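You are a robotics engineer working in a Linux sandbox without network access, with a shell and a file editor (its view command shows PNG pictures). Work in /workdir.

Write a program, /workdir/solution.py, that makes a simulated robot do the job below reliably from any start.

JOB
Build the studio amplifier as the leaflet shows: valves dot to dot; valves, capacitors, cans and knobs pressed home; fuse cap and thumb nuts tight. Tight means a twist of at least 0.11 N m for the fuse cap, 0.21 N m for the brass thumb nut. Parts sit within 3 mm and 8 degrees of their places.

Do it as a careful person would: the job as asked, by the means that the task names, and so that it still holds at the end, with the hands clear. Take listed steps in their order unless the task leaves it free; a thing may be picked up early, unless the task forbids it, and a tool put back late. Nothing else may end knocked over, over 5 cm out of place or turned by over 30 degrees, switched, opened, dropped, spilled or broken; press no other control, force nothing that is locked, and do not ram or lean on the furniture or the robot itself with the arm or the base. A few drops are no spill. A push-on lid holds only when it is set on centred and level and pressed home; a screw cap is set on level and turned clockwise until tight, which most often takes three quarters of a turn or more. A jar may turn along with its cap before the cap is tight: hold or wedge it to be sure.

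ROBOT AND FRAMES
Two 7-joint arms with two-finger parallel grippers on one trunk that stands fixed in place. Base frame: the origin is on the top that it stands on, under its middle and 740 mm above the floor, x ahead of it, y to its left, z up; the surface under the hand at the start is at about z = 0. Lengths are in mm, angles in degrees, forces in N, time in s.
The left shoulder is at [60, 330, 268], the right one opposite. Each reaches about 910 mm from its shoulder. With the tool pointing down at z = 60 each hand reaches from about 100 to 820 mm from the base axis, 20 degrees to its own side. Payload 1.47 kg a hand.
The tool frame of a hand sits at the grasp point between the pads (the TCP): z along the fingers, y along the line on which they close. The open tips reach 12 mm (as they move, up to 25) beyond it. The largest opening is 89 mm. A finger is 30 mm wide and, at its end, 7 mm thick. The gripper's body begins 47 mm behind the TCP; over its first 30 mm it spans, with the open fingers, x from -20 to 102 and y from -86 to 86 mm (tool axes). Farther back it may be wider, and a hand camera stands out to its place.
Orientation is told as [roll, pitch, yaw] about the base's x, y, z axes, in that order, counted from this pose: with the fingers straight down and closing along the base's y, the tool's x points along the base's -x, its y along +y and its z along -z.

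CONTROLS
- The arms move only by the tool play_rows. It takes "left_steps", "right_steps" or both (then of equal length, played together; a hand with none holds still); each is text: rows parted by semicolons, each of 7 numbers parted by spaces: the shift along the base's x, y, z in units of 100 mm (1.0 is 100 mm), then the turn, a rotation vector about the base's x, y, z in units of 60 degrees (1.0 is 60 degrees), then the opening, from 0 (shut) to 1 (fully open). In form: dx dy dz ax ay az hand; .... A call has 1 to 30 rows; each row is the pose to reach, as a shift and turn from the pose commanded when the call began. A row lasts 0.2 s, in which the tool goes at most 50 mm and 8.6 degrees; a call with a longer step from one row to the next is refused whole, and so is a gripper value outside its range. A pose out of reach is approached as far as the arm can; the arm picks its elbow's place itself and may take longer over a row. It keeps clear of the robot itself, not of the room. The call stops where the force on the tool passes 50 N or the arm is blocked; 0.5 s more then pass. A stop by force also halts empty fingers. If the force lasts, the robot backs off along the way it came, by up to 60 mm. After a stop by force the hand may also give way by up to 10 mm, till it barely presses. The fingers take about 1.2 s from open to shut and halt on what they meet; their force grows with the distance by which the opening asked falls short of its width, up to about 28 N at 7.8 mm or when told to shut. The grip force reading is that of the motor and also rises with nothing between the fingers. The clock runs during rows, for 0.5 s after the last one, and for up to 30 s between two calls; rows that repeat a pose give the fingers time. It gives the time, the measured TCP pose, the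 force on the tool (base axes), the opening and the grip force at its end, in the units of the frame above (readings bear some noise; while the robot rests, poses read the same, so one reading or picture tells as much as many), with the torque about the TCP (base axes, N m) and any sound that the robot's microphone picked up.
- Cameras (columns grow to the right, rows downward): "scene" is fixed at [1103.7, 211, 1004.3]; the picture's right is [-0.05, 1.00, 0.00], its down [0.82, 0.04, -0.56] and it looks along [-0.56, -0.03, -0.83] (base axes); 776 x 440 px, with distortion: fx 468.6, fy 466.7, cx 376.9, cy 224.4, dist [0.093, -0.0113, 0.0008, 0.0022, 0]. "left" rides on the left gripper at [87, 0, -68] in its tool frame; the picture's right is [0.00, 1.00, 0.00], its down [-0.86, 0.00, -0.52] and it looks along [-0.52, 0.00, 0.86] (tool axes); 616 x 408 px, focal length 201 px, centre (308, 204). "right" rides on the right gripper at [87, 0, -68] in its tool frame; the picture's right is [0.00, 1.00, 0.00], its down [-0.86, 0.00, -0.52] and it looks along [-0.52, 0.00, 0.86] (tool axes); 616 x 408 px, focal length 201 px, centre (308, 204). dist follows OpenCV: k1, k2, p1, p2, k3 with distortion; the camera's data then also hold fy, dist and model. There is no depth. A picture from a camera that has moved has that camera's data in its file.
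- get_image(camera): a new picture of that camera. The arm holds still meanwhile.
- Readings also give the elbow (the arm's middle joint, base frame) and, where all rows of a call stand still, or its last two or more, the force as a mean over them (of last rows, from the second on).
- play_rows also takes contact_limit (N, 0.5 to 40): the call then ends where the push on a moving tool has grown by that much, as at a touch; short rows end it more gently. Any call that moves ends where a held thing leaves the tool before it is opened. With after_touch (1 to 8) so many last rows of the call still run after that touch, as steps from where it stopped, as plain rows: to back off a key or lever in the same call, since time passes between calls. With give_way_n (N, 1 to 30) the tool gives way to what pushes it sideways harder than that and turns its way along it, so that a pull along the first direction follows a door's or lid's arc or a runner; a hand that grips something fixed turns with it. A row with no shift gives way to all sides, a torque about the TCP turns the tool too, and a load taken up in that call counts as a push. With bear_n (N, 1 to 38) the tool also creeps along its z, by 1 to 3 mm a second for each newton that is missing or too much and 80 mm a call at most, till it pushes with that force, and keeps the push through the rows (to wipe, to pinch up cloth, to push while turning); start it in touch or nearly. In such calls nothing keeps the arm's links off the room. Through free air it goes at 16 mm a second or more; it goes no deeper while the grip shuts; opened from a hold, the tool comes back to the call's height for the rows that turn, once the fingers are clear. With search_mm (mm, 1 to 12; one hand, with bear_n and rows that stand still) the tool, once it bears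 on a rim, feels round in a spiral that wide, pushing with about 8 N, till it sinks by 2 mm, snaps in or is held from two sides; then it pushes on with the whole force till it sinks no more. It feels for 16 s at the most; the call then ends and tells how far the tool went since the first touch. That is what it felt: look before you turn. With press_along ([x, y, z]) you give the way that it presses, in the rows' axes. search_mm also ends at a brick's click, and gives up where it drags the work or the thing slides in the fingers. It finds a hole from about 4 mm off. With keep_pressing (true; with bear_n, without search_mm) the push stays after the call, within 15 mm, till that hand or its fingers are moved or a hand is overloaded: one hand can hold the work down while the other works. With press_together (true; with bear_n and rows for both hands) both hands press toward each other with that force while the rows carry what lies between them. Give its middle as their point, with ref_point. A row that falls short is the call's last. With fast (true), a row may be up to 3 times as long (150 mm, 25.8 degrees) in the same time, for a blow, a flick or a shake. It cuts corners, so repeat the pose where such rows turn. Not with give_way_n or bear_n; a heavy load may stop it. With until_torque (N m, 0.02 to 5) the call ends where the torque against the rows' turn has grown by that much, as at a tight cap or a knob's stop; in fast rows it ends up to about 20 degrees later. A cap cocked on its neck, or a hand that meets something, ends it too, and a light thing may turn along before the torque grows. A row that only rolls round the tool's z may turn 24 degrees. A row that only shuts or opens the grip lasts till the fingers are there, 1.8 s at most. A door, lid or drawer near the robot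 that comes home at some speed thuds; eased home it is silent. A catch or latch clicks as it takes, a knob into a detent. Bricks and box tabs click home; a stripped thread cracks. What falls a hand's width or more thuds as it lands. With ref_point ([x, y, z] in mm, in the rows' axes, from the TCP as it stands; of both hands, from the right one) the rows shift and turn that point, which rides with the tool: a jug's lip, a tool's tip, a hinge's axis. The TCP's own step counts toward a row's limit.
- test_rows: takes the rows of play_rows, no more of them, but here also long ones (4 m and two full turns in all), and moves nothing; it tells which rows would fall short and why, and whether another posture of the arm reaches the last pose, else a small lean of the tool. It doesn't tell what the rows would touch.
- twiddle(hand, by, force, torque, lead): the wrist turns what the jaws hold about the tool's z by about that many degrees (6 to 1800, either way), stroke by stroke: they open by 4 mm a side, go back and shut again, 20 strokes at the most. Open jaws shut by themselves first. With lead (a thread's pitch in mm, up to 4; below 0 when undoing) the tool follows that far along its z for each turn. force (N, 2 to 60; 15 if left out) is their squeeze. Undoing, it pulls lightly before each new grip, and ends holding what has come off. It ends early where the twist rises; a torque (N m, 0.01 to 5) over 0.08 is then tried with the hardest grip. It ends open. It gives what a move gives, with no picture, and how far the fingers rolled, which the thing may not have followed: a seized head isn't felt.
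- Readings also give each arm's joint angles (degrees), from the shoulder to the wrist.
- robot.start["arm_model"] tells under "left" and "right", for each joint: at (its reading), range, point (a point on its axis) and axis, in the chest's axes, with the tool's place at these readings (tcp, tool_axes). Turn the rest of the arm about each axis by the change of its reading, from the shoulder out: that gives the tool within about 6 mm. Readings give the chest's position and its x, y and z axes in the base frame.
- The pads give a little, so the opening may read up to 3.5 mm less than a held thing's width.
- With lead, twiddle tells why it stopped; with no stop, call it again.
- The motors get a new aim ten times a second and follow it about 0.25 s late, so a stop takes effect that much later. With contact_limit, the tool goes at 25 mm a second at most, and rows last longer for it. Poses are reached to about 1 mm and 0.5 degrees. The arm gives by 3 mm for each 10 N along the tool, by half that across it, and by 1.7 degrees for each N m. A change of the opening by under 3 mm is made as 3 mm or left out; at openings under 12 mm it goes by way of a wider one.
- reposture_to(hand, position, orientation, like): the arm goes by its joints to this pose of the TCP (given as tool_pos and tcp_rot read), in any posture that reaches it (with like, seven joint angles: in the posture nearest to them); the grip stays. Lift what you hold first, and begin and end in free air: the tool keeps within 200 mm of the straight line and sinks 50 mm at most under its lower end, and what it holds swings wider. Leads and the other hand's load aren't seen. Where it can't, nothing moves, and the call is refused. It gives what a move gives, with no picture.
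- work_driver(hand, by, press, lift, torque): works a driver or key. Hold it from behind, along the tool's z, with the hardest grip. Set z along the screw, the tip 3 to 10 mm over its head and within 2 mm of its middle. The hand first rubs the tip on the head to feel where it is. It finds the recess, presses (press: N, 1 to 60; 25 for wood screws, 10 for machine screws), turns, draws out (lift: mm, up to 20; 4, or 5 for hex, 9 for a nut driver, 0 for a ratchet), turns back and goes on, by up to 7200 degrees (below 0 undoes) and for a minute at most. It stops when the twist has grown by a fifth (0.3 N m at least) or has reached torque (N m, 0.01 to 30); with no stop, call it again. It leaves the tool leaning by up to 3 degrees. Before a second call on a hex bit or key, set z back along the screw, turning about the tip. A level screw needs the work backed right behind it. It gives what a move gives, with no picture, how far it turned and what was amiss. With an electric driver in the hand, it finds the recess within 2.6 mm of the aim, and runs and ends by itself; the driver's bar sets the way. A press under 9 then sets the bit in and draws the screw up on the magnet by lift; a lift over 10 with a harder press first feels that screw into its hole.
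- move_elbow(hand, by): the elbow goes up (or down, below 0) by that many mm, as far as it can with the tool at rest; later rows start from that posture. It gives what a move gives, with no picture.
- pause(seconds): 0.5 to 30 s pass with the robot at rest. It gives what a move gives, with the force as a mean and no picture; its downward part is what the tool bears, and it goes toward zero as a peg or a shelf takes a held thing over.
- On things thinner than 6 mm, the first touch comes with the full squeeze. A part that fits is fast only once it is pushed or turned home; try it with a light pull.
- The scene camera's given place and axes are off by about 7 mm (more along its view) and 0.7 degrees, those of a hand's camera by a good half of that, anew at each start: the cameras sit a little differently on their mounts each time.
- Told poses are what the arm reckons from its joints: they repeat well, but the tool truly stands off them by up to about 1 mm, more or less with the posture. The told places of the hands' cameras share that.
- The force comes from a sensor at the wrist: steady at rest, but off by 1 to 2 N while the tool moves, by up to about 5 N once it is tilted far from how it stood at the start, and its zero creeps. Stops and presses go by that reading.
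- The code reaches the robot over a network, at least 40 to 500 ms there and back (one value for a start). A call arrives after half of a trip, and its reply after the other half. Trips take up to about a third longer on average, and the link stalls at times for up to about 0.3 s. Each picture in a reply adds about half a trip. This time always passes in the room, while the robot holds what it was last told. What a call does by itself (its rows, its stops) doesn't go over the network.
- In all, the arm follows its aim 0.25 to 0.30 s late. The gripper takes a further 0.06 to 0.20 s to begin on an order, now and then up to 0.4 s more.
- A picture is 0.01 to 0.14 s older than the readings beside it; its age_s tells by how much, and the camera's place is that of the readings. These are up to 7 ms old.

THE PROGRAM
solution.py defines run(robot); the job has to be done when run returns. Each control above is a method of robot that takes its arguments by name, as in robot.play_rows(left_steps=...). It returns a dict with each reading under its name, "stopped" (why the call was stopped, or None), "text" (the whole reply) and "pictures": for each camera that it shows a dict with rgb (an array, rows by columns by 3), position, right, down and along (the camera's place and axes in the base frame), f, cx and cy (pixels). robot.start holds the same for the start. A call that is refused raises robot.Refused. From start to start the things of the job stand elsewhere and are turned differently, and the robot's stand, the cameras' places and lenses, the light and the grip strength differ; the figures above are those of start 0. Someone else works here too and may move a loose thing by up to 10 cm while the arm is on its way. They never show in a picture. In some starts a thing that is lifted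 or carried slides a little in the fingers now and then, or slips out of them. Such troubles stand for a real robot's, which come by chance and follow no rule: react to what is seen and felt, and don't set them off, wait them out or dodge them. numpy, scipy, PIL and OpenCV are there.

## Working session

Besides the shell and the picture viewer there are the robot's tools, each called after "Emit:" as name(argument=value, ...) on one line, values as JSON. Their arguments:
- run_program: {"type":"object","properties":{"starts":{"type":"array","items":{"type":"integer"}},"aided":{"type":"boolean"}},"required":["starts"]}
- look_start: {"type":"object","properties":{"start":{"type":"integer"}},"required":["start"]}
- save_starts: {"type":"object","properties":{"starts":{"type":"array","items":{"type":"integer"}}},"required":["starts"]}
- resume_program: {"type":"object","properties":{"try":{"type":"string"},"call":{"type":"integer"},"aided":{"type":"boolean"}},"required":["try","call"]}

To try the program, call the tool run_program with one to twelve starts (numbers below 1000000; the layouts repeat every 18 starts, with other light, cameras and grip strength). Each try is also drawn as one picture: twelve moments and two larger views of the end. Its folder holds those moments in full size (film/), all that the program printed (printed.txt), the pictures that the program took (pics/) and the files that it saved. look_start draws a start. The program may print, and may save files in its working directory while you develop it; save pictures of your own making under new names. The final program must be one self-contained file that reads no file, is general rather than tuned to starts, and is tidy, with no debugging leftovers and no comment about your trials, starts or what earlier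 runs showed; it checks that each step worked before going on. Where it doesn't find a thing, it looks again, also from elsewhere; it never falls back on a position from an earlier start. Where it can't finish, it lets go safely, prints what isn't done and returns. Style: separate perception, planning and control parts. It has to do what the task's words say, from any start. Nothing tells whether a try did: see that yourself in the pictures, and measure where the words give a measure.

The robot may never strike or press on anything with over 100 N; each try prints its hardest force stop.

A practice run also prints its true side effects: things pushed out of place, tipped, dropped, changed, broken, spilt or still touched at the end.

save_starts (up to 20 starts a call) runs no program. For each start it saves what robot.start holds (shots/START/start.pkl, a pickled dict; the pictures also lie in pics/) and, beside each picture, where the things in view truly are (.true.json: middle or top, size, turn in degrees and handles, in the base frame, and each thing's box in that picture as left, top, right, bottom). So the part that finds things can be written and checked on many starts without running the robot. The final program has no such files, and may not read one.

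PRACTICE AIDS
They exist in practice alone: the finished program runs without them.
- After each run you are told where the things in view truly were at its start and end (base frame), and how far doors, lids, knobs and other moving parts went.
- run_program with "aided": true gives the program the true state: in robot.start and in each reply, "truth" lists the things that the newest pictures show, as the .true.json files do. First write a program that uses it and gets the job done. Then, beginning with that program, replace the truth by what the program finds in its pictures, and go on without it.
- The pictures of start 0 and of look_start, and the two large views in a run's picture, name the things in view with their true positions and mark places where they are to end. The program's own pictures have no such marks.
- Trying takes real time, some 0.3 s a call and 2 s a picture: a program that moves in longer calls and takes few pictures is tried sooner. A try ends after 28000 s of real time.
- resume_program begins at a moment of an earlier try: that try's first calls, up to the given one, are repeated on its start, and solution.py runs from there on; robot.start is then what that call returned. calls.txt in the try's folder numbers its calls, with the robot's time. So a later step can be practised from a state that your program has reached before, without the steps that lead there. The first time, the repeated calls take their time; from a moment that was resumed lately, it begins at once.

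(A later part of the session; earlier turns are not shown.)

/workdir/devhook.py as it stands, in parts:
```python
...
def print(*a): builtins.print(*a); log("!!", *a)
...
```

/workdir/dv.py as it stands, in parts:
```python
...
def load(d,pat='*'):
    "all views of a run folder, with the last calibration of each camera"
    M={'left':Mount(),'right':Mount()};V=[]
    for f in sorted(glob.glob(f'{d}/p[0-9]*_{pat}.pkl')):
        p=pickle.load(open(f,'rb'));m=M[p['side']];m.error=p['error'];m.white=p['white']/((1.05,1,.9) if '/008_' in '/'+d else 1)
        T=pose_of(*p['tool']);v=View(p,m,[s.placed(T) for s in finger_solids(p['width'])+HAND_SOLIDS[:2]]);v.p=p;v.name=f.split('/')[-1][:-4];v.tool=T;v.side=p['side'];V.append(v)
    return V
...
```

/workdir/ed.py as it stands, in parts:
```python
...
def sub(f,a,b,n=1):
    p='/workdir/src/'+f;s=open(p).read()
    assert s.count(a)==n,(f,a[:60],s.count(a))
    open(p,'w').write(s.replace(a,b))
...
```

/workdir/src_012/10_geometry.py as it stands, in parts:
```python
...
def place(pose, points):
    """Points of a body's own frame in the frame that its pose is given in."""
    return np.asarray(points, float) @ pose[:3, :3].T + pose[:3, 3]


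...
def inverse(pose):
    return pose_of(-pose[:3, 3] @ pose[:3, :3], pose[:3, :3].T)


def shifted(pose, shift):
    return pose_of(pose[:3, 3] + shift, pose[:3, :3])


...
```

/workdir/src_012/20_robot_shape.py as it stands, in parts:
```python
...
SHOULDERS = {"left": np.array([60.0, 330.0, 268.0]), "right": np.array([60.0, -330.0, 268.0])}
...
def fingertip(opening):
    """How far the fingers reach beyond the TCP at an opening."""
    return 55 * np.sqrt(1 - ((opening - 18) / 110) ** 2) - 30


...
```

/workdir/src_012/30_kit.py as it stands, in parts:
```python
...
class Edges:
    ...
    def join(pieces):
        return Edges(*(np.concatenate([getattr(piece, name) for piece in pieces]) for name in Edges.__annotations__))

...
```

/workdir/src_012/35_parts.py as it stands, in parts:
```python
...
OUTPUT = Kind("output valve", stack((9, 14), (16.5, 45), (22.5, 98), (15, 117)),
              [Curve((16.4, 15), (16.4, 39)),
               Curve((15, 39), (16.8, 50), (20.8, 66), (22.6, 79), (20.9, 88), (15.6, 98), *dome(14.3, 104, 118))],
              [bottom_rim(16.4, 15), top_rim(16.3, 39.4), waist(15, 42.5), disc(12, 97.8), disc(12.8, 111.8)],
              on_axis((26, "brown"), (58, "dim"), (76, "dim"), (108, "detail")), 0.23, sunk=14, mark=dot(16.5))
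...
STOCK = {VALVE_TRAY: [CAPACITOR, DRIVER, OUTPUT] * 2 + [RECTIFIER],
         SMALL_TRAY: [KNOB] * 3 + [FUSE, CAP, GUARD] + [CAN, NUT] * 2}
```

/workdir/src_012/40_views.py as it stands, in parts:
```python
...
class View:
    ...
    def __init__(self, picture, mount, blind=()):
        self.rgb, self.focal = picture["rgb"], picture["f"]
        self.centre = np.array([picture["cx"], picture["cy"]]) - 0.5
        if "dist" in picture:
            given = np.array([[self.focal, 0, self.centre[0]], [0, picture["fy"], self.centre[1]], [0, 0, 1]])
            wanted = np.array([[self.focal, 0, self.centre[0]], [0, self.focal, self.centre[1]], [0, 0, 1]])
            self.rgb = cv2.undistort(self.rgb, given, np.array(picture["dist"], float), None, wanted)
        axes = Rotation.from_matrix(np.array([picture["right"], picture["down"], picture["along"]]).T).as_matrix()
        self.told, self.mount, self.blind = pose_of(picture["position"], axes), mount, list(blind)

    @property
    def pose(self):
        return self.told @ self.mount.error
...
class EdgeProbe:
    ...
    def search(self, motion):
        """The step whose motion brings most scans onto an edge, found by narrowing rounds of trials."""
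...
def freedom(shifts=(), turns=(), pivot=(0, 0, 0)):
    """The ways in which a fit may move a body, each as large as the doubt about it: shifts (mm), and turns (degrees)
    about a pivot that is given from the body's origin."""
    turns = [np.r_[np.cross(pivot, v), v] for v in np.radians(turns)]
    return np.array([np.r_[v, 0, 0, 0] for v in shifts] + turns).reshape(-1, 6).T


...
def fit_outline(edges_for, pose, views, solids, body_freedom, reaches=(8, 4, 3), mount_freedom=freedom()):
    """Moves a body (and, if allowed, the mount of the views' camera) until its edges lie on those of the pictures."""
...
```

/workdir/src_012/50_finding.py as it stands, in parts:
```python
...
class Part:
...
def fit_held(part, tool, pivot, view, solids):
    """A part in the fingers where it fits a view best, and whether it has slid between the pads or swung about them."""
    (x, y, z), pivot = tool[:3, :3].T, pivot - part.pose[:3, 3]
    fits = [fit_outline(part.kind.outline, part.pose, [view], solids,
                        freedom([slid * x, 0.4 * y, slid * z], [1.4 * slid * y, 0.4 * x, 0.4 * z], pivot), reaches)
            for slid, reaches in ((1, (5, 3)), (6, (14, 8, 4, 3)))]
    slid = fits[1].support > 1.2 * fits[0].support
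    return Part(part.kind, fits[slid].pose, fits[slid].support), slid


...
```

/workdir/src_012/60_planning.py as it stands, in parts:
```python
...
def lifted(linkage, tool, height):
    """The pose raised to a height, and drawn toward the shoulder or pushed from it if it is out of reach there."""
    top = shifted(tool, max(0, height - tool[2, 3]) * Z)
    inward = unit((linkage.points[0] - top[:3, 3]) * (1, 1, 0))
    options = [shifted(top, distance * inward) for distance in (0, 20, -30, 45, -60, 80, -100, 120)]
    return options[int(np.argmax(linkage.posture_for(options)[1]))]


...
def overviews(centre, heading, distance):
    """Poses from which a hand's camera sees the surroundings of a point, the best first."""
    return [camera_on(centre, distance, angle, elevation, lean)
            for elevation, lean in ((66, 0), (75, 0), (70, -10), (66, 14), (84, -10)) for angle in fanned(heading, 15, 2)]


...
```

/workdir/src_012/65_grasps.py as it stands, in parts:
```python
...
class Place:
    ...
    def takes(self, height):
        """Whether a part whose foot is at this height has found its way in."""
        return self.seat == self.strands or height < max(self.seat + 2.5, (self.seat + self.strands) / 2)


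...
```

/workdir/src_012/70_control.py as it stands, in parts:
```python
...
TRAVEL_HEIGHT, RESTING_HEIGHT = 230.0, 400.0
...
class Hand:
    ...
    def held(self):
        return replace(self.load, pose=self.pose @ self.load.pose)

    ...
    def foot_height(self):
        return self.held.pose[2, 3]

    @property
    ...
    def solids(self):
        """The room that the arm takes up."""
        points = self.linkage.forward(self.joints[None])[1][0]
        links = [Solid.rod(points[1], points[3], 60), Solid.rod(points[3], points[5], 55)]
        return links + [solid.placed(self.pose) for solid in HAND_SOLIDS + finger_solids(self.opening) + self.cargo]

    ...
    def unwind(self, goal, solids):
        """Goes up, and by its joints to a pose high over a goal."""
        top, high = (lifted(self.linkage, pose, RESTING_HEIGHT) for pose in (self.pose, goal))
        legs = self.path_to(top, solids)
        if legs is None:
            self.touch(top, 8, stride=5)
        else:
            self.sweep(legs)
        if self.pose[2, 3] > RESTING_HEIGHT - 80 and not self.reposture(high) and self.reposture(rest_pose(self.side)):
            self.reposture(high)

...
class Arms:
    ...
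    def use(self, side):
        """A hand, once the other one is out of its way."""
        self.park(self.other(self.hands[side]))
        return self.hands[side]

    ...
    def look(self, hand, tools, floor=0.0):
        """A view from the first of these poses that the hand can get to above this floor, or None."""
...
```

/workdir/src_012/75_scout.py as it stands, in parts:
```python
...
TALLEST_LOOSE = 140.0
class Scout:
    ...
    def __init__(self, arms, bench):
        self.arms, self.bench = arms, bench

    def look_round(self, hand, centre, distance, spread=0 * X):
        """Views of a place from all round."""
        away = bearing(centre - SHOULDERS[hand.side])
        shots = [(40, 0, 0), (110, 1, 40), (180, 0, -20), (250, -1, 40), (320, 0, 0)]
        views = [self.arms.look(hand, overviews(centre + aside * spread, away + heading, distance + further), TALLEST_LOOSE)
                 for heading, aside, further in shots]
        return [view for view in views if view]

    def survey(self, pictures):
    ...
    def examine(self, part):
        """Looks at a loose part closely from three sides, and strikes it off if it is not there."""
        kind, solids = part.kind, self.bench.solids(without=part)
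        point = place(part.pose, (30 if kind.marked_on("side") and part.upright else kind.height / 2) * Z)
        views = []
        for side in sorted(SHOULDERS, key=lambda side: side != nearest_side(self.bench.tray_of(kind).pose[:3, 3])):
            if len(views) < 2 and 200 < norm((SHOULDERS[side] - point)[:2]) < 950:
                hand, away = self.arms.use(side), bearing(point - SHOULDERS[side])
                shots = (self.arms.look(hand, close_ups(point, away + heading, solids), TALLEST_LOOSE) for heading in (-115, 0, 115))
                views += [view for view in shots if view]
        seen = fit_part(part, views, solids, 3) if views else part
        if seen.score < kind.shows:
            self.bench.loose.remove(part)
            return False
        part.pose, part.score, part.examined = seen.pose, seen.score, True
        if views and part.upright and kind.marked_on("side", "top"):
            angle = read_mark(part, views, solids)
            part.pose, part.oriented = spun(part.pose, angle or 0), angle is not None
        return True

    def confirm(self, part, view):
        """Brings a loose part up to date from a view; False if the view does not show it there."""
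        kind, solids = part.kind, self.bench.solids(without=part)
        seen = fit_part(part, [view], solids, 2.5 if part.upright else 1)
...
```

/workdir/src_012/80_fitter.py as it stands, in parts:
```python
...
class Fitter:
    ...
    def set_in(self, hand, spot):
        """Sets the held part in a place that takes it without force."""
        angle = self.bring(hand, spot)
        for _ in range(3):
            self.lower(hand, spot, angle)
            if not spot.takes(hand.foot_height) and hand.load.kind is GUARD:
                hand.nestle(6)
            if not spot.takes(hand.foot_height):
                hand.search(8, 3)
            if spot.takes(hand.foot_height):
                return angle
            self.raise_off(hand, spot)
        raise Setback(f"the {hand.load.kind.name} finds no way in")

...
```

```bash
cd /workdir; f(){ echo "=== $1 $2"; grep -v '^  pic' runs/012_start$1/log.txt | grep -B$3 -A$4 -m1 -- "$2" | sed -e 's/  */ /g; s/\[ /[/g; s/ \]/]/g; s/\. / /g; s/, /,/g; s/ T\[[^]]*\]//' | cut -c1-200; }; f 70 "no room to put" 14 32; f 71 "falls short" 8 6; f 71 "missed the thumb" 9 22; f 74 "missed the knob" 8 20
```

```text
=== 70 no room to put
 #319 t629 l play8 fast p[562.2 290.7 420.5] h-165.9 l14.0 F[-0.2 0 -0.3] w42.5 q[13 2 -2 85 -13 88 24]
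 #320 t634 l play18 fast p[407.3 -36.5 117.1] h52.3 l28.7 F[-0.5 -0.8 0.2] w42.5 q[40 7 4 134 50 25 -132]
CONFIRM driver valve True 0.44 at[395.9 -112.7 14.2 -125.7 90.3] mark -
 #322 t635 l play1 p[410.5 -40.2 103.] h53.1 l28.2 F[-0.6 -0.2 0.1] w42.5
 #323 t639 l play14 conta=6 p[428.5 -54.9 37.6] h53.1 l28.2 F[-0.3 -0.6 0.] w42.5
 #324 t640 l play1 p[428.3 -55.2 37.9] h53.0 l28.2 F[-0.7 -0.6 0.1] w26.4
 #325 t642 l play6 p[428.4 -55.2 122.7] h53.0 l28.1 F[-0.9 -0.2 -1.1] w26.4 foot99.1
 #326 t645 l play8 fast p[428.6 -55.3 400.5] h53.0 l28.2 F[-0.7 -0.1 0.] w26.4 foot377.0 q[40 -5 -1 103 22 63 -98]
 REFUSED reposture_to the robot refused a move: it found no way there; nothing moved
 #327 t650 l repo1 p[469.8 620.6 419.6] h-30.0 l0.2 F[-0.3 0 -0.4] w26.4 foot373.5 q[-33 9 -2 74 0 97 114]
 #328 t653 l repo1 p[314.6 -127 399.6] h-175.0 l70.1 F[-0.5 -0.6 -0.6] w26.4 foot333.5 q[38 49 -1 39 64 135 71]
 #329 t655 l play9 fast p[336.8 -165.2 171.4] h-174.9 l70.0 F[-1 -0.1 -0.7] w26.4 foot105.3 q[41 68 -2 40 53 122 53]
LOAD driver valve True 0.38 slid0 at[312.7 -168.8 105.6 118.9 1.3] mark -86.3 in tool [53.5 1.8 45.4] [-54 -0.7 -18.3]
LINEUP True 0.74 n172 at[210 -118.1 0 45.1 0.]
!! Setback: there is no room to put the driver valve in as it is held.
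RECOVER
 #331 t658 l play7 p[336.6 -164.5 266.1] h-174.9 l70.0 F[-1 -0.3 -0.7] w26.4 foot200.3
LOAD driver valve True 0.41 slid0 at[312.3 -168 200.1 118.8 1.4] mark -0.0 in tool [53.6 1.7 45.6] [-54 -0.7 -18.2]
 #333 t660 l play5 fast p[314.2 -125.7 399.3] h-175.0 l70.1 F[-0.7 -0.7 -0.7] w26.4 foot333.4 q[36 49 5 40 60 133 72]
 REFUSED reposture_to the robot refused a move: it found no way there; nothing moved
 #334 t663 l repo1 p[469.3 621 420.] h-29.9 l0.0 F[-0.2 -0.5 -0.8] w26.4 foot374.4 q[-32 8 -4 75 0 97 114]
 REFUSED reposture_to the robot refused a move: it found no way there; nothing moved
!! Setback: there is no clear way for the hand.
RECOVER
 #335 t665 l play1 p[470 620.3 420.1] h-29.9 l0.0 F[-0.3 -0.8 -0.7] w26.4 foot374.5
LOAD driver valve True 0.41 slid0 at[424.5 647.4 374.2 -112.8 70.1] mark -4.5 in tool [52.9 0.8 45.9] [-53.6 -0.5 -19.4]
 #337 t670 l play20 fast p[223.8 14.9 420.4] h-173.0 l68.3 F[-0.7 -0.2 -1.3] w26.4 foot354.2 q[6 7 28 97 47 127 54]
 #338 t673 l play9 fast p[208.7 10.4 170.1] h-176.4 l70.1 F[-0.8 -0.3 -1.] w26.4 foot104.7 q[9 25 31 117 32 97 35]
LOAD driver valve True 0.39 slid0 at[183.8 7.5 104.6 117 0.8] mark -0.9 in tool [53.1 1.6 45.9] [-53.8 -0.7 -18.8]
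LINEUP True 0.78 n73 at[210.1 -117.6 0 44.9 0.]
 #340 t677 l play16 conta=6 p[211.2 11.6 94.1] h-178.5 l70.8 F[-0.6 0 -0.5] w26.4 foot28.9
LOAD driver valve True 0.34 slid0 at[184.1 10 28.9 114.9 0.8] mark -0.8 in tool [52.7 1.6 47.1] [-53.6 -0.6 -19.5]
LINEUP False 0.75 n21 at[210.1 -117.6 0 44.9 0.]
 #342 t678 l play1 p[211.1 11.8 92.1] h-178.5 l70.2 F[-0.8 0.1 0.] w26.4 foot26.6
 #343 t679 l play1 p[211.1 10.6 91.] h-178.4 l69.6 F[-0.7 0.1 -0.7] w26.4 foot25.2
 #344 t681 l play3 conta=3 p[211.3 11.5 84.5] h-178.5 l70.3 F[-0.7 0.1 0.2] w26.4 foot19.0 ['stopped in row 3: CONTACT']
 #345 t682 l play1 p[211.3 11.5 84.5] h-178.5 l70.3 F[-0.5 -0.2 -0.4] w38.4
 #346 t684 l play5 p[210.9 10.8 170.3] h-178.4 l70.0 F[-0.8 -0.3 -0.4] w38.4
STOCK () []
STEP driver valve (-70,-68) cpu50
 #347 t690 l play27 fast p[479.1 600.3 419.4] h-33.6 l1.9 F[-0.2 -0.1 -0.4] w38.4 q[-29 7 -5 77 2 95 112]
 #348 t691 l play2 fast p[469.9 619 419.6] h-30.2 l0.2 F[-0.6 -0.5 -0.7] w38.4 q[-30 8 -6 75 1 96 114]
 #349 t694 r play11 fast p[474.3 -185 419.6] h-187.5 l17.3 F[-0.6 0.1 -0.5] w88.8 q[-5 12 24 70 3 115 28]
 #350 t699 r play19 fast p[163.9 30.2 193.8] h-45.2 l34.8 F[-0.9 0 -0.8] w88.8 q[29 5 62 121 -28 84 -34]
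 #352 t701 r play6 fast p[163.9 30.4 400.2] h-45.3 l34.9 F[-1 0 -0.6] w88.8 q[28 -2 61 93 -24 112 -50]
 #353 t704 r repo1 p[166.8 -13.2 400.4] h52.0 l34.8 F[-0.7 0.2 -0.4] w88.8 q[81 -53 0 142 -19 60 -146]
 #354 t706 r play8 fast p[166.5 -13.9 193.5] h51.4 l35.1 F[-0.7 0.5 0.] w88.8 q[73 -48 2 174 -29 24 -133]
=== 71 falls short
 #332 t680 l play15 fast p[219.3 -205.2 231.] h-234.1 l25.9 F[-0.6 1.4 -0.7] w88.8 q[56 48 30 51 -10 110 26] ['left hand out of reach,approached as far as the arm can: row 11 (row 11: the arm would me
 #333 t682 l play6 fast p[219.4 -205.1 230.7] h-234.0 l26.0 F[-0.4 1.2 -0.8] w88.8 q[56 48 30 50 -10 110 26] ['left hand out of reach,approached as far as the arm can: row 1 (row 1: the arm would meet
 #334 t683 l play5 fast p[219.4 -205.1 230.7] h-234.0 l26.0 F[-0.5 1.2 -0.7] w88.8 q[56 48 30 50 -10 110 26] ['left hand out of reach,approached as far as the arm can: row 1 (row 1: the arm would meet
EXAMINE driver valve True 0.56 at[222.8 -221.9 6 43.8 0.] mark 1.8
GRASP driver valve left spin70 pitch0 cost8.0 open43 socket
 #335 t684 l play6 fast p[219.4 -205.1 230.7] h-234.0 l26.0 F[-0.4 1.2 -0.7] w43.6 q[56 48 30 51 -10 110 26] ['left hand out of reach,approached as far as the arm can: row 1 (row 1: the arm would meet
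 #336 t686 l play6 fast p[215.8 -192.4 257.8] h-234.0 l25.9 F[-0.1 1.5 -0.6] w43.6 q[54 44 31 52 -9 112 26] ['left hand out of reach,approached as far as the arm can: row 1 (row 1: the arm would meet 
 #337 t687 l play7 fast p[215.5 -192.6 258.3] h-234.0 l26.0 F[-0.3 1.1 -0.7] w43.6 q[54 44 31 52 -9 112 26] ['left hand out of reach,approached as far as the arm can: row 1 (row 1: the arm would meet 
!! Setback: the arm falls short.
RECOVER
STOCK () []
STEP driver valve (-70,-68) cpu49
GRASP driver valve left spin-240 pitch0 cost8.3 open43 socket
 #338 t689 l play8 fast p[223 -221.8 156.4] h-196.1 l0.1 F[-0.5 0.1 0.1] w43.6 q[53 26 25 97 -12 60 65]
CONFIRM driver valve True 0.51 at[222.5 -222 6 43.8 0.] mark 1.2
=== 71 missed the thumb
GRASP thumb nut left spin70 pitch0 cost0.0 open43 socket
 #608 t1196 l play8 fast p[610.5 264.7 286.3] h-212.6 l0.1 F[-0.7 -0.5 1.1] w43.2 q[-3 15 12 88 -3 77 -24]
 #609 t1199 l play9 fast p[652.4 291.2 134.7] h-256.1 l0.2 F[-0.5 -0.5 0.9] w43.2 q[-8 29 14 94 -8 58 -67]
CONFIRM thumb nut True 0.60 at[651.6 292.1 20 34.1 0.] mark -
 #611 t1201 l play1 p[651.8 292.8 119.3] h-256.1 l0.1 F[-0.9 -0.5 0.7] w43.2
 #612 t1204 l play14 conta=6 p[651.2 291.1 50.3] h-255.6 l0.1 F[-0.6 -0.4 0.8] w43.2
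 #613 t1205 l play1 p[651.7 292.7 49.8] h-256.1 l0.0 F[-0.5 -0.7 0.7] w43.2
 #614 t1207 l play1 p[651.8 292.5 49.8] h-256.1 l0.0 F[-0.7 -0.5 0.6] w0.0
 #615 t1209 l play1 p[651.8 292.5 49.8] h-256.1 l0.0 F[-0.7 -0.7 0.7] w42.4
!! Setback: the fingers missed the thumb nut.
RECOVER
 #616 t1210 l play5 p[651.7 292.8 134.5] h-256.1 l0.1 F[-0.7 -0.4 0.5] w42.4
STOCK () []
 #617 t1215 l play16 fast p[653.5 294.8 175.5] h-118.6 l25.1 F[-0.5 -0.5 1.2] w88.8 q[-3 39 -3 71 22 85 51]
 #619 t1218 l play13 fast p[647.8 294.1 175.] h-21.7 l24.9 F[-0.8 -1.7 0.1] w88.8 q[14 13 -12 119 24 27 142]
 #621 t1221 l play7 fast p[647.6 294 400.] h-21.7 l24.9 F[-0.9 -1.4 0.3] w88.8 q[15 4 -16 93 11 60 155]
 #622 t1226 l repo1 p[573.3 294 400.2] h-248.6 l25.1 F[-0.5 0 -0.1] w88.8 q[12 23 4 59 -23 112 -59]
 #623 t1229 l play9 fast p[652.8 289.4 175.2] h-248.5 l25.1 F[-0.5 0.4 0.2] w88.8 q[12 39 1 71 -21 85 -52]
EXAMINE thumb nut False 0.01 at[651.6 292.1 20 34.1 0.] mark -
 #625 t1233 l play11 fast p[660.7 341.6 225.5] h43.2 l0.1 F[-0.8 -0.8 0.7] w88.8 q[-12 27 14 82 -7 72 -134]
 #627 t1235 l play7 fast p[706.8 318.9 262.4] h-246.9 l0.3 F[-0.9 -0.7 0.6] w88.8 q[-1 38 4 57 -2 84 -65]
 #629 t1238 l play8 fast p[712.6 367.4 208.1] h-176.7 l0.2 F[-0.8 -0.5 0.6] w88.8 q[1 40 -7 64 5 77 -2]
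 #631 t1241 l play8 fast p[701.8 414.6 263.] h-106.7 l0.0 F[-0.9 -0.7 0.8] w88.8 q[3 40 -19 57 12 85 60]
 #633 t1244 l play7 fast p[657.5 387 225.8] h-36.7 l0.2 F[-0.7 -0.6 0.7] w88.8 q[19 30 -33 82 16 73 128]
 #635 t1249 l play11 fast p[679.9 250.4 175.1] h-122.7 l25.1 F[-0.8 -0.7 1.4] w88.8 q[4 48 -9 56 27 92 51]
 #637 t1253 l play13 fast p[673.4 250 175.] h-25.5 l24.9 F[-1 -1.6 0.9] w88.8 q[29 20 -24 111 31 31 138]
 #639 t1255 l play7 fast p[673.4 249.4 400.7] h-25.5 l24.9 F[-0.9 -1.6 0.9] w88.8 q[30 11 -29 84 17 63 152]
 #640 t1261 l repo1 p[598.8 255.5 400.] h-252.3 l24.8 F[-0.5 -0.2 0.1] w88.8 q[20 35 -3 41 -21 118 -63]
 #641 t1263 l play9 fast p[678.3 243.7 174.5] h-252.8 l25.2 F[-0.8 -0.1 -0.1] w88.8 q[17 47 -2 57 -20 90 -54]
EXAMINE thumb nut True 0.48 at[677.3 247.5 20 34.1 0.] mark -
STEP thumb nut (-100,0) cpu58
GRASP thumb nut left spin70 pitch0 cost0.0 open43 socket
=== 74 missed the knob
 #120 t233 l play7 fast p[668.7 301.1 400.2] h76.5 l25.0 F[-0.5 -0.3 0.2] w88.9 q[12 31 2 50 -26 98 -94]
 #121 t235 l repo1 p[630 305.2 400.6] h-210.4 l0.1 F[-0.7 -0.4 0.1] w88.9 q[4 25 -2 56 1 100 -28]
 #122 t238 l play10 fast p[749.5 300.9 133.6] h-211.1 l0.1 F[-0.5 -0.2 0.4] w40.2 q[3 52 -1 55 1 73 -29]
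CONFIRM knob True 0.54 at[750.4 300.2 20 36.9 0.] mark 4.1
 #124 t239 l play1 p[750.5 299.7 118.4] h-210.6 l0.1 F[-0.8 -0.6 -0.1] w40.2
 #125 t243 l play14 conta=6 p[750.5 300.3 48.3] h-210.5 l0.1 F[-0.6 -0.3 -0.1] w40.2
 #126 t244 l play1 p[750.6 300.3 48.5] h-210.5 l0.1 F[-0.4 -0.2 0.1] w0.0
 #127 t246 l play1 p[750.6 300.3 48.5] h-210.5 l0.1 F[-0.2 -0.4 0.1] w40.2
!! Setback: the fingers missed the knob.
RECOVER
 #128 t248 l play5 p[750.3 300.3 133.8] h-210.5 l0.1 F[-0.5 -0.2 -0.3] w40.2
STOCK () []
 #129 t250 l play8 fast p[630.4 306 399.8] h-210.5 l0.1 F[-0.6 -0.1 -0.1] w40.2 q[3 25 -1 55 0 100 -28]
 #130 t254 l repo1 p[669.9 306.9 400.] h-81.4 l25.0 F[-1 0 -0.1] w40.2 q[-7 31 -2 50 26 98 94]
 #131 t256 l play9 fast p[749.6 303.5 176.3] h-81.6 l25.0 F[-0.5 0.3 -0.1] w88.9 q[-5 48 -2 58 27 75 85]
 #133 t259 l play11 fast p[747.1 301.5 176.] h-20.5 l24.8 F[-0.5 0.3 -0.1] w88.9 q[14 31 -16 92 27 36 142]
 #135 t262 l play7 fast p[746.9 301.8 399.9] h-20.5 l24.8 F[-0.6 0 0.1] w88.9 q[12 28 -20 60 20 70 153]
 #136 t268 l repo1 p[669.8 300.5 400.] h76.7 l25.1 F[-0.4 -0.1 0.1] w88.9 q[11 32 4 49 -28 98 -93]
 #137 t270 l play9 fast p[749.5 296.5 175.8] h76.2 l25.1 F[-0.6 0 0.2] w88.9 q[11 48 0 58 -26 74 -86]
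EXAMINE knob False 0.00 at[750.4 300.2 20 36.9 0.] mark -
 #139 t273 l play9 fast p[633.1 344.3 226.4] h44.0 l0.3 F[-0.7 -0.2 0.4] w88.9 q[-13 21 13 91 -5 69 -134]
 #141 t276 l play7 fast p[680 321.6 262.4] h-246.5 l0.4 F[-0.1 -0.3 -0.4] w88.9 q[-2 31 4 70 -2 80 -65]
 #143 t278 l play8 fast p[684.9 371 207.9] h-176.5 l0.2 F[-0.6 0.1 0.1] w88.9 q[1 32 -7 76 4 72 -2]
 #145 t280 l play8 fast p[673.1 417.6 262.5] h-106.2 l0.1 F[-0.7 -0.1 0.] w88.9 q[4 31 -19 70 10 80 60]
 #147 t283 l play7 fast p[630.3 389.1 226.5] h-36.4 l0.2 F[-0.7 -0.2 -0.2] w88.9 q[20 23 -32 91 13 70 129]
 #149 t288 l play9 fast p[744.9 372.7 176.2] h-75.5 l25.0 F[-0.3 -0.4 0.1] w88.9 q[-4 48 -14 60 37 76 81]
 #151 t291 l play11 fast p[741.3 370.1 176.4] h-14.9 l24.8 F[-0.5 -0.4 -0.1] w88.9 q[17 32 -27 93 36 38 137]
 #153 t294 l play7 fast p[741.4 369.8 399.1] h-14.9 l24.7 F[-1 -0.1 -0.3] w88.9 q[14 29 -32 62 27 71 150]
 #154 t299 l repo1 p[664.9 361.9 400.] h82.2 l25.2 F[-0.7 -0.1 -0.5] w88.9 q[8 30 -2 52 -25 97 -94]
```

```bash
cd /workdir; grep -h -o "out of reach.*" runs/012_*/log.txt | sed -e 's/row [0-9]*/row N/g; s/[0-9.]\+ mm/N mm/g' | sort | uniq -c | sort -rn | cut -c1-300 | head; grep -c "out of reach" runs/012_*/log.txt; grep -c REFUSED runs/012_*/log.txt; grep -v '^  pic' runs/012_start71/log.txt | grep -B16 -m1 "falls short" | head -12 | sed -e 's/  */ /g; s/\[ /[/g; s/ \]/]/g; s/\. / /g; s/, /,/g; s/ T\[[^]]*\]//' | cut -c1-330
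```

```text
      7 out of reach, approached as far as the arm can: row N (row N: the arm would meet the other arm; short by N mm and 0.0 degrees)']
      2 out of reach, approached as far as the arm can: row N (row N: the arm would meet the other arm; short by N mm and 14.0 degrees)']
      1 out of reach, approached as far as the arm can: row N (row N: the arm would meet the other arm; short by N mm and 13.0 degrees)']
      1 out of reach, approached as far as the arm can: row N (row N: the arm would meet the other arm; short by N mm and 12.0 degrees)']
runs/012_start66/log.txt:0
runs/012_start67/log.txt:0
runs/012_start68/log.txt:0
runs/012_start69/log.txt:3
runs/012_start70/log.txt:0
runs/012_start71/log.txt:6
runs/012_start72/log.txt:0
runs/012_start73/log.txt:2
runs/012_start74/log.txt:0
runs/012_start75/log.txt:0
runs/012_start76/log.txt:0
runs/012_start77/log.txt:0
runs/012_start66/log.txt:0
runs/012_start67/log.txt:1
runs/012_start68/log.txt:3
runs/012_start69/log.txt:2
runs/012_start70/log.txt:3
runs/012_start71/log.txt:0
runs/012_start72/log.txt:0
runs/012_start73/log.txt:0
runs/012_start74/log.txt:0
runs/012_start75/log.txt:1
runs/012_start76/log.txt:0
runs/012_start77/log.txt:0
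 #323 t659 r play5 p[350.8 -6.5 186.1] h-205.2 l0.4 F[0.5 0.2 0.2] w35.6
STEP driver valve (-70,-68) cpu48
 #324 t661 r play6 fast p[351 -7.1 398.6] h-205.2 l0.4 F[0.5 0.3 0.] w35.6 q[4 -9 39 96 5 91 68]
 #325 t664 r repo1 p[470.7 -618.6 419.9] h30.0 l0.2 F[0.5 0.3 0.1] w35.6 q[-33 8 -3 75 0 96 115]
 #326 t666 r play2 fast p[469.4 -621.3 420.4] h30.0 l0.5 F[0.6 0.2 0.1] w35.6 q[-33 9 -3 74 0 98 114]
 #327 t670 l play20 fast p[285.4 -125.5 420.6] h-177.4 l32.3 F[-0.4 1.3 0.2] w88.8 q[35 29 27 51 17 117 69]
 #328 t673 l play10 fast p[251.5 -226.8 180.2] h-188.8 l35.0 F[-0.3 1.4 0.] w88.8 q[46 48 26 62 10 93 57]
 #330 t677 l play12 fast p[231.8 -194.9 180.2] h-109.8 l34.9 F[-0.5 -0.1 0.6] w88.8 q[42 7 26 126 46 28 100]
 #332 t680 l play15 fast p[219.3 -205.2 231.] h-234.1 l25.9 F[-0.6 1.4 -0.7] w88.8 q[56 48 30 51 -10 110 26] ['left hand out of reach,approached as far as the arm can: row 11 (row 11: the arm would meet the other arm; short by 2.0 mm and 12.0 degrees)']
 #333 t682 l play6 fast p[219.4 -205.1 230.7] h-234.0 l26.0 F[-0.4 1.2 -0.8] w88.8 q[56 48 30 50 -10 110 26] ['left hand out of reach,approached as far as the arm can: row 1 (row 1: the arm would meet the other arm; short by 42.0 mm and 0.0 degrees)']
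 #334 t683 l play5 fast p[219.4 -205.1 230.7] h-234.0 l26.0 F[-0.5 1.2 -0.7] w88.8 q[56 48 30 50 -10 110 26] ['left hand out of reach,approached as far as the arm can: row 1 (row 1: the arm would meet the other arm; short by 2.0 mm and 13.0 degrees)']
EXAMINE driver valve True 0.56 at[222.8 -221.9 6 43.8 0.] mark 1.8
```

```bash
cd /workdir; export OMP_NUM_THREADS=1 OPENBLAS_NUM_THREADS=1; for s in 69 73; do grep -v '^  pic' runs/012_start$s/log.txt | grep -B3 -A3 "out of reach" | sed -e 's/  */ /g; s/\[ /[/g; s/ \]/]/g; s/\. / /g; s/, /,/g; s/ T\[[^]]*\]//; s/hand out of reach.*(row//' | cut -c1-230; done; cat lay.py | head -40
```

```text
 #391 t693 l play10 fast p[470 619.9 419.1] h-29.9 l0.4 F[0.2 0 -0.5] w50.2 q[-25 8 -11 76 2 96 114]
 #392 t696 r play10 fast p[533.7 -204.4 419.4] h-186.2 l10.7 F[0.1 -0.6 0.] w88.8 q[12 18 1 61 3 112 20]
 #393 t698 r play10 fast p[263.4 102.8 418.7] h-42.7 l21.8 F[0 -0.4 -0.4] w88.8 q[47 12 34 73 -26 108 -61]
 #394 t700 r play11 fast p[143.6 136.9 346.7] h0.5 l25.0 F[-0.3 0 -0.2] w88.8 q[50 -3 41 104 -23 80 -86] ['right  6: the arm would meet the other arm; short by 9.0 mm and 0.0 degrees)']
 #395 t702 r play3 fast p[144.1 137.4 400.7] h0.5 l24.9 F[-0.3 -0.1 0.2] w88.8 q[50 -2 42 94 -24 88 -88]
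 #396 t703 r repo1 p[143.3 136.9 400.3] h0.5 l24.9 F[0 0.1 0.1] w88.8 q[73 -2 19 94 -24 88 -88]
 #397 t704 r play9 fast p[143.6 135.8 347.4] h0.5 l25.0 F[-0.3 -0.1 0.1] w88.8 q[72 -3 19 104 -24 80 -85] ['right  4: the arm would meet the other arm; short by 29.0 mm and 0.0 degrees)']
 #398 t707 r play10 fast p[144.9 133.5 178.] h61.2 l25.1 F[0.3 0 0.2] w88.8 q[72 -8 8 144 -20 22 -143]
 #400 t710 r play7 fast p[145.1 133.3 400.1] h61.2 l25.1 F[-0.2 0.2 0.1] w88.8 q[78 -19 4 117 -9 59 -156]
 #401 t715 r repo1 p[150.4 137.9 400.2] h-165.3 l24.7 F[-0.1 -0.2 -0.3] w88.8 q[66 13 2 73 20 108 58]
--
GRASP rectifier valve right spin-160 pitch0 cost7.8 open50 socket
 #404 t720 r play7 fast p[151.4 136.5 400.1] h-165.8 l25.2 F[-0.1 -0.1 -0.3] w88.8 q[63 13 6 73 20 108 58]
 #405 t724 r repo1 p[147.3 135.2 399.9] h0.3 l0.1 F[0.2 -0.1 0.1] w88.8 q[64 1 16 88 0 92 -101]
 #406 t725 r play9 fast p[145.3 135.4 281.4] h0.2 l0.2 F[0.1 -0.3 -0.1] w50.2 q[63 -1 16 109 0 72 -101] ['right  5: the arm would meet the other arm; short by 8.0 mm and 0.0 degrees)']
 #407 t727 r play4 fast p[146.3 134.6 399.8] h0.1 l0.1 F[-0.1 -0.1 0.] w50.2 q[62 1 17 88 0 91 -100]
 #408 t728 r repo1 p[146.4 134.7 399.4] h0.1 l0.1 F[-0.2 0.1 0.] w50.2 q[62 1 17 88 0 91 -100]
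 #409 t730 r play9 fast p[147 135.4 167.4] h0.2 l0.1 F[-0.1 0.3 0.6] w50.2 q[61 5 19 122 -2 54 -99]
 #395 t737 l play10 fast p[469.6 620 420.1] h-29.7 l0.3 F[-0.9 0.7 0.8] w49.9 q[-21 8 -16 75 3 96 113]
 #396 t739 r play10 fast p[534.1 -209 419.8] h-186.9 l10.6 F[0.7 -0.5 0.3] w88.8 q[-1 18 19 62 -2 111 24]
 #397 t743 r play10 fast p[270 97.9 420.3] h-43.7 l21.8 F[-0.1 -0.5 0.7] w88.8 q[33 16 53 72 -31 110 -58]
 #398 t746 r play11 fast p[151.2 133.1 330.7] h-0.4 l24.9 F[0.2 -0.7 1.] w88.8 q[30 -6 58 107 -20 76 -87] ['right  7: the arm would meet the other arm; short by 32.0 mm and 0.0 degrees)']
 #399 t747 r play3 fast p[151.5 133.2 400.] h-0.4 l24.9 F[0 -0.7 0.9] w88.8 q[30 -4 59 95 -22 87 -90]
 #400 t749 r repo1 p[150.8 133.5 400.3] h-0.5 l24.8 F[0.1 -0.6 1.1] w88.8 q[75 -2 16 94 -24 88 -88]
 #401 t751 r play9 fast p[150.7 132.5 331.8] h-0.6 l25.4 F[-0.1 -0.7 0.5] w88.8 q[74 -3 17 106 -25 78 -83] ['right  4: the arm would meet the other arm; short by 13.0 mm and 0.0 degrees)']
 #402 t754 r play10 fast p[153.3 129.8 176.7] h60.3 l24.7 F[0 -0.8 1.3] w88.8 q[74 -8 5 144 -20 22 -144]
 #404 t756 r play7 fast p[153.5 129.6 401.] h60.3 l24.7 F[0.2 -0.8 0.6] w88.8 q[80 -19 2 116 -10 60 -155]
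 #405 t761 r repo1 p[158.9 134.1 400.6] h-166.5 l24.8 F[0.2 -0.3 0.5] w88.8 q[66 13 1 73 20 108 58]
from dv import *
def layout(s):
    "bench of a layout from the truth files"
    T={}
    for c in ['scene','left','right']:
        for t in json.load(open(f'shots/{s}/pics/000_{c}.true.json'))['things']: T[(t['name'],tuple(t['centre']))]=t
    tr=list(T.values());b=Bench();st=pickle.load(open(f'shots/{s}/start.pkl','rb'))
    ch=[t for t in tr if 'chassis' in t['name']][0];b.chassis=CHASSIS.at(upright_pose(ch))
    cap=[t for t in tr if t['name']=='fuse cap'][0];R=turn(Z,cap['yaw']);ST=pose_of(np.array(cap['centre'])*(1,1,0)-R@(90,-110,0),R)
    holed=[t for t in tr if t['name'] in('output valve','can capacitor') and t['tilt']<3 and 3<t['foot_top_z'][0]<10]
    cp=min([t for t in holed if 'capac' in t['name']],key=lambda t:t['centre'][0]);R=turn(Z,cp['yaw'])
    b.trays={VALVE_TRAY:VALVE_TRAY.at(pose_of(np.array(cp['centre'])*(1,1,0)-R@(-40,0,0),R)),SMALL_TRAY:SMALL_TRAY.at(ST)}
    for t in with_nuts(tr):
        K=KINDS.get(t['name'])
        if not K: continue
        if t['tilt']<3: b.loose.append(Part(K,upright_pose(t)))
        else:
            v=[View(st['pictures'][c],Mount()) for c in('scene','right')];ways=[]
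            for yaw in range(0,360,8) if t['tilt']<80 else (t['yaw']-90,t['yaw']+90):
                R=turn(Z,yaw)@turn(Y,t['tilt']);ways.append(Part(K,pose_of(np.array(t['centre'])-R@(0,0,K.height/2),R)))
            known={(4,RECTIFIER):140,(12,RECTIFIER):140,(9,CAPACITOR):25,(13,CAPACITOR):-143,(16,DRIVER):40}.get((s,K))
            b.add(max(ways,key=lambda p:p.axis@spokes(known) if known else fit_part(p,v,b.solids(),2.5).score*(not p.overlaps(b.solids()))))
    L={s:Linkage(st['arm_model'][s],np.array(st['chest position'])) for s in('left','right')}
    return b,L,st
STEPS_=[(KNOB,a) for a in SHAFTS]+[(FUSE,FUSE_HOLDER),(CAP,FUSE_HOLDER)]+[(CAPACITOR,a) for a in CAPACITOR_SOCKETS]+[(DRIVER,a) for a in DRIVER_SOCKETS]+[(CAN,a) for a in DRIVER_SOCKETS]+[(RECTIFIER,RECTIFIER_SOCKET),(OUTPUT,OUTPUT_SOCKETS[1]),(OUTPUT,OUTPUT_SOCKETS[0]),(GUARD,(0,0))]+[(NUT,a) for a in POSTS]
if __name__=='__main__':
  for s in map(int,sys.argv[1:]):
    b,L,st=layout(s);o=[];t0=time.time()
    for K,at in STEPS_:
        c=[p for p in b.loose if p.kind is K]
        if not c: o.append(K.name[:3]+'?');continue
        p=max(c,key=lambda p:p.upright);H=HANDLING[K];sides=['right','left'] if K in STOCK[VALVE_TRAY] else ['left','right'];LL={k:L[k] for k in sides}
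        for tries in range(3):
            t1=time.time();sock=socket_for(K,at,b);sol=b.obstacles(p)
            g=plan_move(p,sock,b,LL)
            if not g: o.append(f'{K.name[:3]} FAIL{p.middle.round()}{p.axis}');break
            pitch=angle_between(g.grip[:3,2],-Z);odd=g.side!=sides[0] or pitch>21 or g.cost>8 or g.place is not sock or time.time()-t1>3
            if odd:o.append(f"{K.name[:3]}{'' if g.place is sock else '>'+str(g.place.at)} {g.side[0]} s{heading_of(g.grip):.0f} p{pitch:.0f} c{g.cost:.0f} o{g.opening-K.width:.0f} b{bearing(p.axis):.0f}"+(f" {time.time()-t1:.0f}s" if time.time()-t1>3 else ''))
            if g.place is sock: break
            p.pose=g.place.pose(g.place.seat)
```

```bash
cd /workdir; sed -n '368,$p' runs/012_start74/log.txt | grep -v '^  #\|^  pic' | cut -c1-200 | head -40
```

```text
!! Setback: the capacitor slipped out of the fingers.
RECOVER
STOCK ([array([380.7, 157.3, 239. ]), array([ 279.8, -187.5,   49.5])],) ['capacitor']
EXAMINE capacitor True 0.36 at[383.2  92.7  65.8 -99.8  90.8] mark -
STOCK () []
STEP capacitor (34, 68) cpu48
GRASP capacitor right spin10 pitch90 cost22.3 open47 (50, -60)
CONFIRM capacitor True 0.49 at[383.6  92.6  66.1 -99.7  91.9] mark -
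!! Setback: the capacitor slipped out of the fingers.
RECOVER
STOCK ([array([ 327.7, -123.2,  121.5]), array([390.8, 134.5,  64.7])],) ['capacitor']
EXAMINE capacitor False 0.28 at[359.2 -95.1  15.6 -45.1  90.6] mark -
EXAMINE capacitor True 0.45 at[289.2 -24.   14.9 -44.1  89.7] mark -
STOCK () []
STEP capacitor (34, 68) cpu98
!! Setback: no capacitor can be got at.
RECOVER
STOCK () []
STEP capacitor (34, 68) cpu156
!! Setback: no capacitor can be got at.
RECOVER
STOCK () []
STEP capacitor (34, 68) cpu214
!! Setback: no capacitor can be got at.
!! Not done: capacitor, driver valve, driver valve, shield can, shield can, rectifier valve, output valve, output valve, valve guard, thumb nut, thumb nut.
```

View /workdir/runs/012_start74/film.png

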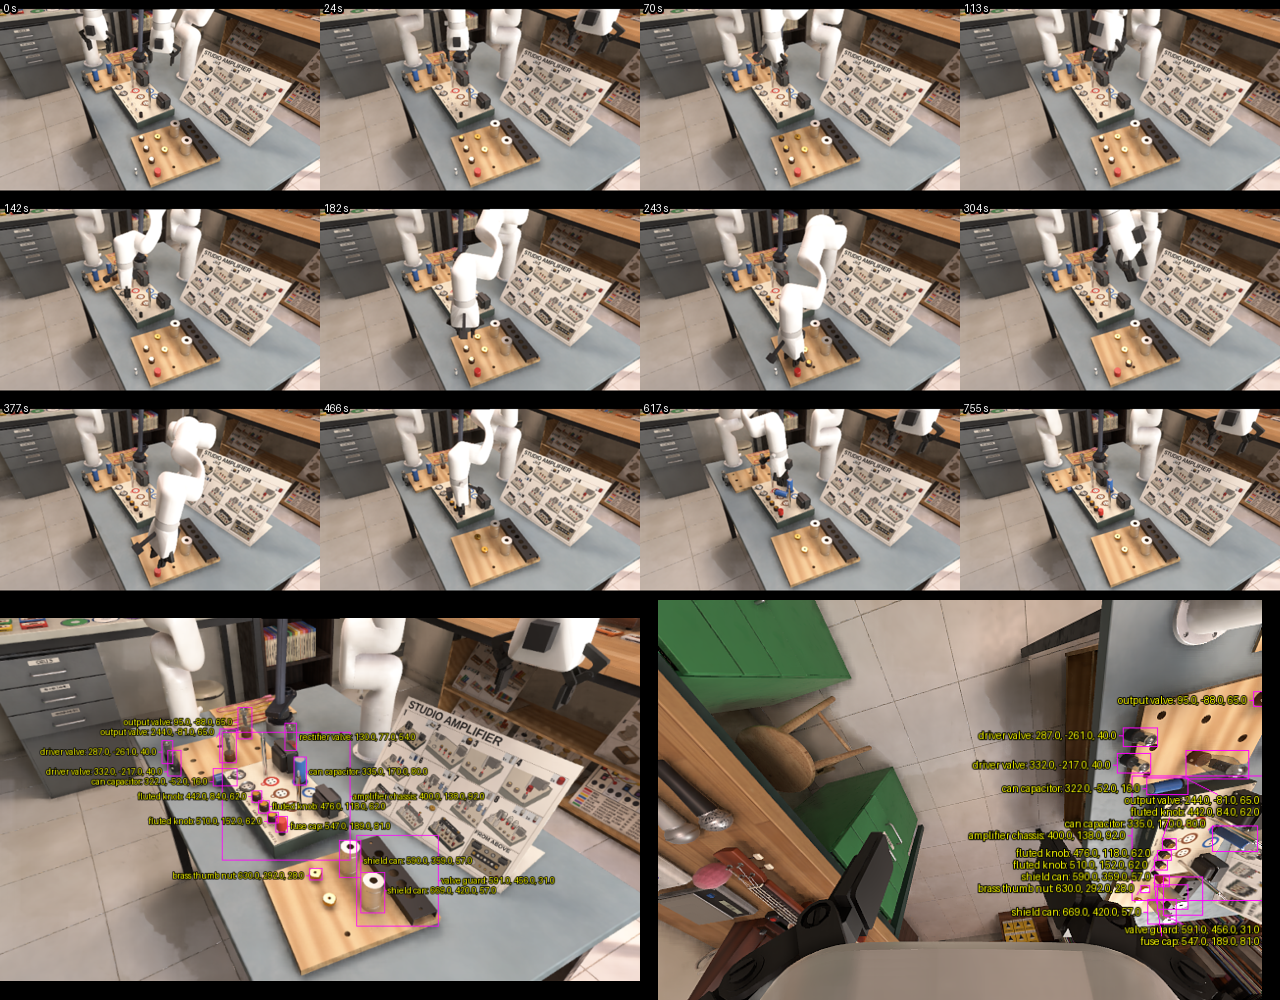

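```bash
cd /workdir; export OMP_NUM_THREADS=1 OPENBLAS_NUM_THREADS=1; cat ed.py; cat > t.py <<'E'
from ed import *
sub('src/50_finding.py','''    (x, y, z), pivot = tool[:3, :3].T, pivot - part.pose[:3, 3]
    fits = [fit_outline(part.kind.outline, part.pose, [view], solids,
                        freedom([slid * x, 0.4 * y, slid * z], [1.4 * slid * y, 0.4 * x, 0.4 * z], pivot), reaches)
            for slid, reaches in ((1, (5, 3)), (6, (14, 8, 4, 3)))]
''','''    (x, y, z), pivot, fits = tool[:3, :3].T, pivot - part.pose[:3, 3], []
    for slid, reaches in ((1, (5, 3)), (6, (16, 8, 4, 3))):
        rock = 1.2 * slid if part.kind is OUTPUT else 0.4            # a bulging bulb can also rock from pad to pad
        ways = freedom([slid * x, 0.4 * y, slid * z], [1.4 * slid * y, rock * x, 0.4 * z], pivot)
        fits.append(fit_outline(part.kind.outline, part.pose, [view], solids, ways, reaches))
''')
sub('src/70_control.py','''        return self.held.pose[2, 3]
''','''        """The height of the held part's foot, at its higher end if it is askew."""
        pose = self.held.pose
        return pose[2, 3] + abs(pose[2, 0]) * self.load.kind.solids[0].half[0]
''')
sub('src/80_fitter.py','''            if not spot.takes(hand.foot_height):
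                hand.search(8, 3)
''','''            elif not spot.takes(hand.foot_height):
                hand.search(8, 3)
''')
sub('src/70_control.py','''        top, high = (lifted(self.linkage, pose, RESTING_HEIGHT) for pose in (self.pose, goal))
''','''        own_side = np.sign(SHOULDERS[self.side][1])
        homeward = 40 * own_side * Y * (own_side * self.pose[1, 3] < -100)      # clear of the other arm's shoulder
        top, high = (lifted(self.linkage, pose, RESTING_HEIGHT) for pose in (shifted(self.pose, homeward), goal))
''')
sub('src/75_scout.py','''        self.arms, self.bench = arms, bench

''','''        self.arms, self.bench = arms, bench
        self.album = []          # the survey's views, each with the hand that took it and the pose that it had

''')
sub('src/75_scout.py','''        shots = [(40, 0, 0), (110, 1, 40), (180, 0, -20), (250, -1, 40), (320, 0, 0)]
        views = [self.arms.look(hand, overviews(centre + aside * spread, away + heading, distance + further), TALLEST_LOOSE)
                 for heading, aside, further in shots]
        return [view for view in views if view]
''','''        views = []
        for heading, aside, further in (40, 0, 0), (110, 1, 40), (180, 0, -20), (250, -1, 40), (320, 0, 0):
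            view = self.arms.look(hand, overviews(centre + aside * spread, away + heading, distance + further), TALLEST_LOOSE)
            if view:
                views.append(view)
                if len(self.bench.trays) < len(STOCK):
                    self.album.append((view, hand, hand.pose))
        return views

    def look_again(self):
        """The survey's views taken anew, so that whatever has changed since stands out."""
        views = []
        for earlier, hand, tool in self.album:
            view = self.arms.look(self.arms.use(hand.side), [tool])
            if view:
                view.earlier = earlier
                views.append(view)
        return views
''')
sub('src/40_views.py','''list(blind)

''','''list(blind)
        self.earlier = None      # a view from the same place to compare with

''')
E
python t.py; ./mk.sh; cat > t.py <<'E'
from dv import *
for d in sorted(glob.glob('runs/012_*')+glob.glob('runs/010_start56')):
  out=[]
  for v in load(d,'h*outputvalve')[:6]:
    P=v.p['load'][1];K=OUTPUT;x,y,z=v.tool[:3,:3].T
    pads=place(v.tool,(fingertip(v.p['width'])-8)*Z)
    a,sl=fit_held(Part(K,P),v.tool,pads,v,[])
    ax=(inverse(v.tool)@a.pose)[:3,2]
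    out.append(f"{a.score:.2f} s{int(sl)} r{np.degrees(ax[1]):.1f}")
  print(d[-2:],' | '.join(out))
E
python t.py
```

```text
import sys
def sub(f,a,b,n=1):
    p='/workdir/src/'+f;s=open(p).read()
    assert s.count(a)==n,(f,a[:60],s.count(a))
    open(p,'w').write(s.replace(a,b))
def between(f,a,b,new):
    p='/workdir/src/'+f;s=open(p).read()
    assert s.count(a)==1,(f,a,s.count(a));i=s.index(a);j=s.index(b,i+1) if b else len(s)
    open(p,'w').write(s[:i]+new+s[j:])
56 0.32 s0 r-1.3 | 0.36 s0 r-2.2 | 0.29 s0 r-0.8 | 0.31 s0 r-0.7 | 0.30 s0 r-0.3 | 0.41 s1 r-1.0
66 0.37 s0 r-0.1 | 0.33 s0 r-0.1 | 0.41 s0 r0.1 | 0.33 s0 r-0.1
67 
68 0.16 s0 r0.4 | 0.17 s0 r0.5 | 0.20 s0 r0.9 | 0.18 s0 r0.7 | 0.16 s0 r0.5 | 0.17 s0 r0.4
69 0.41 s0 r0.0 | 0.35 s0 r-0.2 | 0.41 s0 r0.7 | 0.39 s0 r0.9
70 0.41 s0 r0.5 | 0.35 s0 r0.7 | 0.43 s0 r0.1 | 0.42 s0 r0.2
71 0.43 s0 r0.1 | 0.41 s0 r0.0 | 0.41 s0 r0.0 | 0.36 s0 r0.1
72 0.46 s0 r0.1 | 0.41 s0 r0.1 | 0.43 s0 r-0.2 | 0.38 s0 r-0.2
73 0.48 s0 r0.2 | 0.41 s0 r0.1 | 0.43 s0 r-0.1 | 0.42 s0 r-0.0
74 
75 0.37 s0 r0.1 | 0.35 s0 r0.1 | 0.35 s0 r0.2 | 0.32 s0 r0.0
76 0.44 s0 r0.1 | 0.38 s0 r-0.0 | 0.27 s0 r-1.0 | 0.36 s0 r-2.4 | 0.30 s0 r-1.2 | 0.31 s0 r-1.4
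77 0.49 s0 r-0.2 | 0.49 s0 r-0.2 | 0.43 s0 r-0.2 | 0.37 s0 r-0.2Traceback (most recent call last):
  File "/workdir/t.py", line 2, in <module>
    sub('src/50_finding.py','''    (x, y, z), pivot = tool[:3, :3].T, pivot - part.pose[:3, 3]
    ~~~^^^^^^^^^^^^^^^^^^^^^^^^^^^^^^^^^^^^^^^^^^^^^^^^^^^^^^^^^^^^^^^^^^^^^^^^^^^^^^^^^^^^^^^
        fits = [fit_outline(part.kind.outline, part.pose, [view], solids,
        ^^^^^^^^^^^^^^^^^^^^^^^^^^^^^^^^^^^^^^^^^^^^^^^^^^^^^^^^^^^^^^^^^
    ...<6 lines>...
            fits.append(fit_outline(part.kind.outline, part.pose, [view], solids, ways, reaches))
            ^^^^^^^^^^^^^^^^^^^^^^^^^^^^^^^^^^^^^^^^^^^^^^^^^^^^^^^^^^^^^^^^^^^^^^^^^^^^^^^^^^^^^
    ''')
    ^^^^
  File "/workdir/ed.py", line 3, in sub
    p='/workdir/src/'+f;s=open(p).read()
                          ~~~~^^^
FileNotFoundError: [Errno 2] No such file or directory: '/workdir/src/src/50_finding.py'
```

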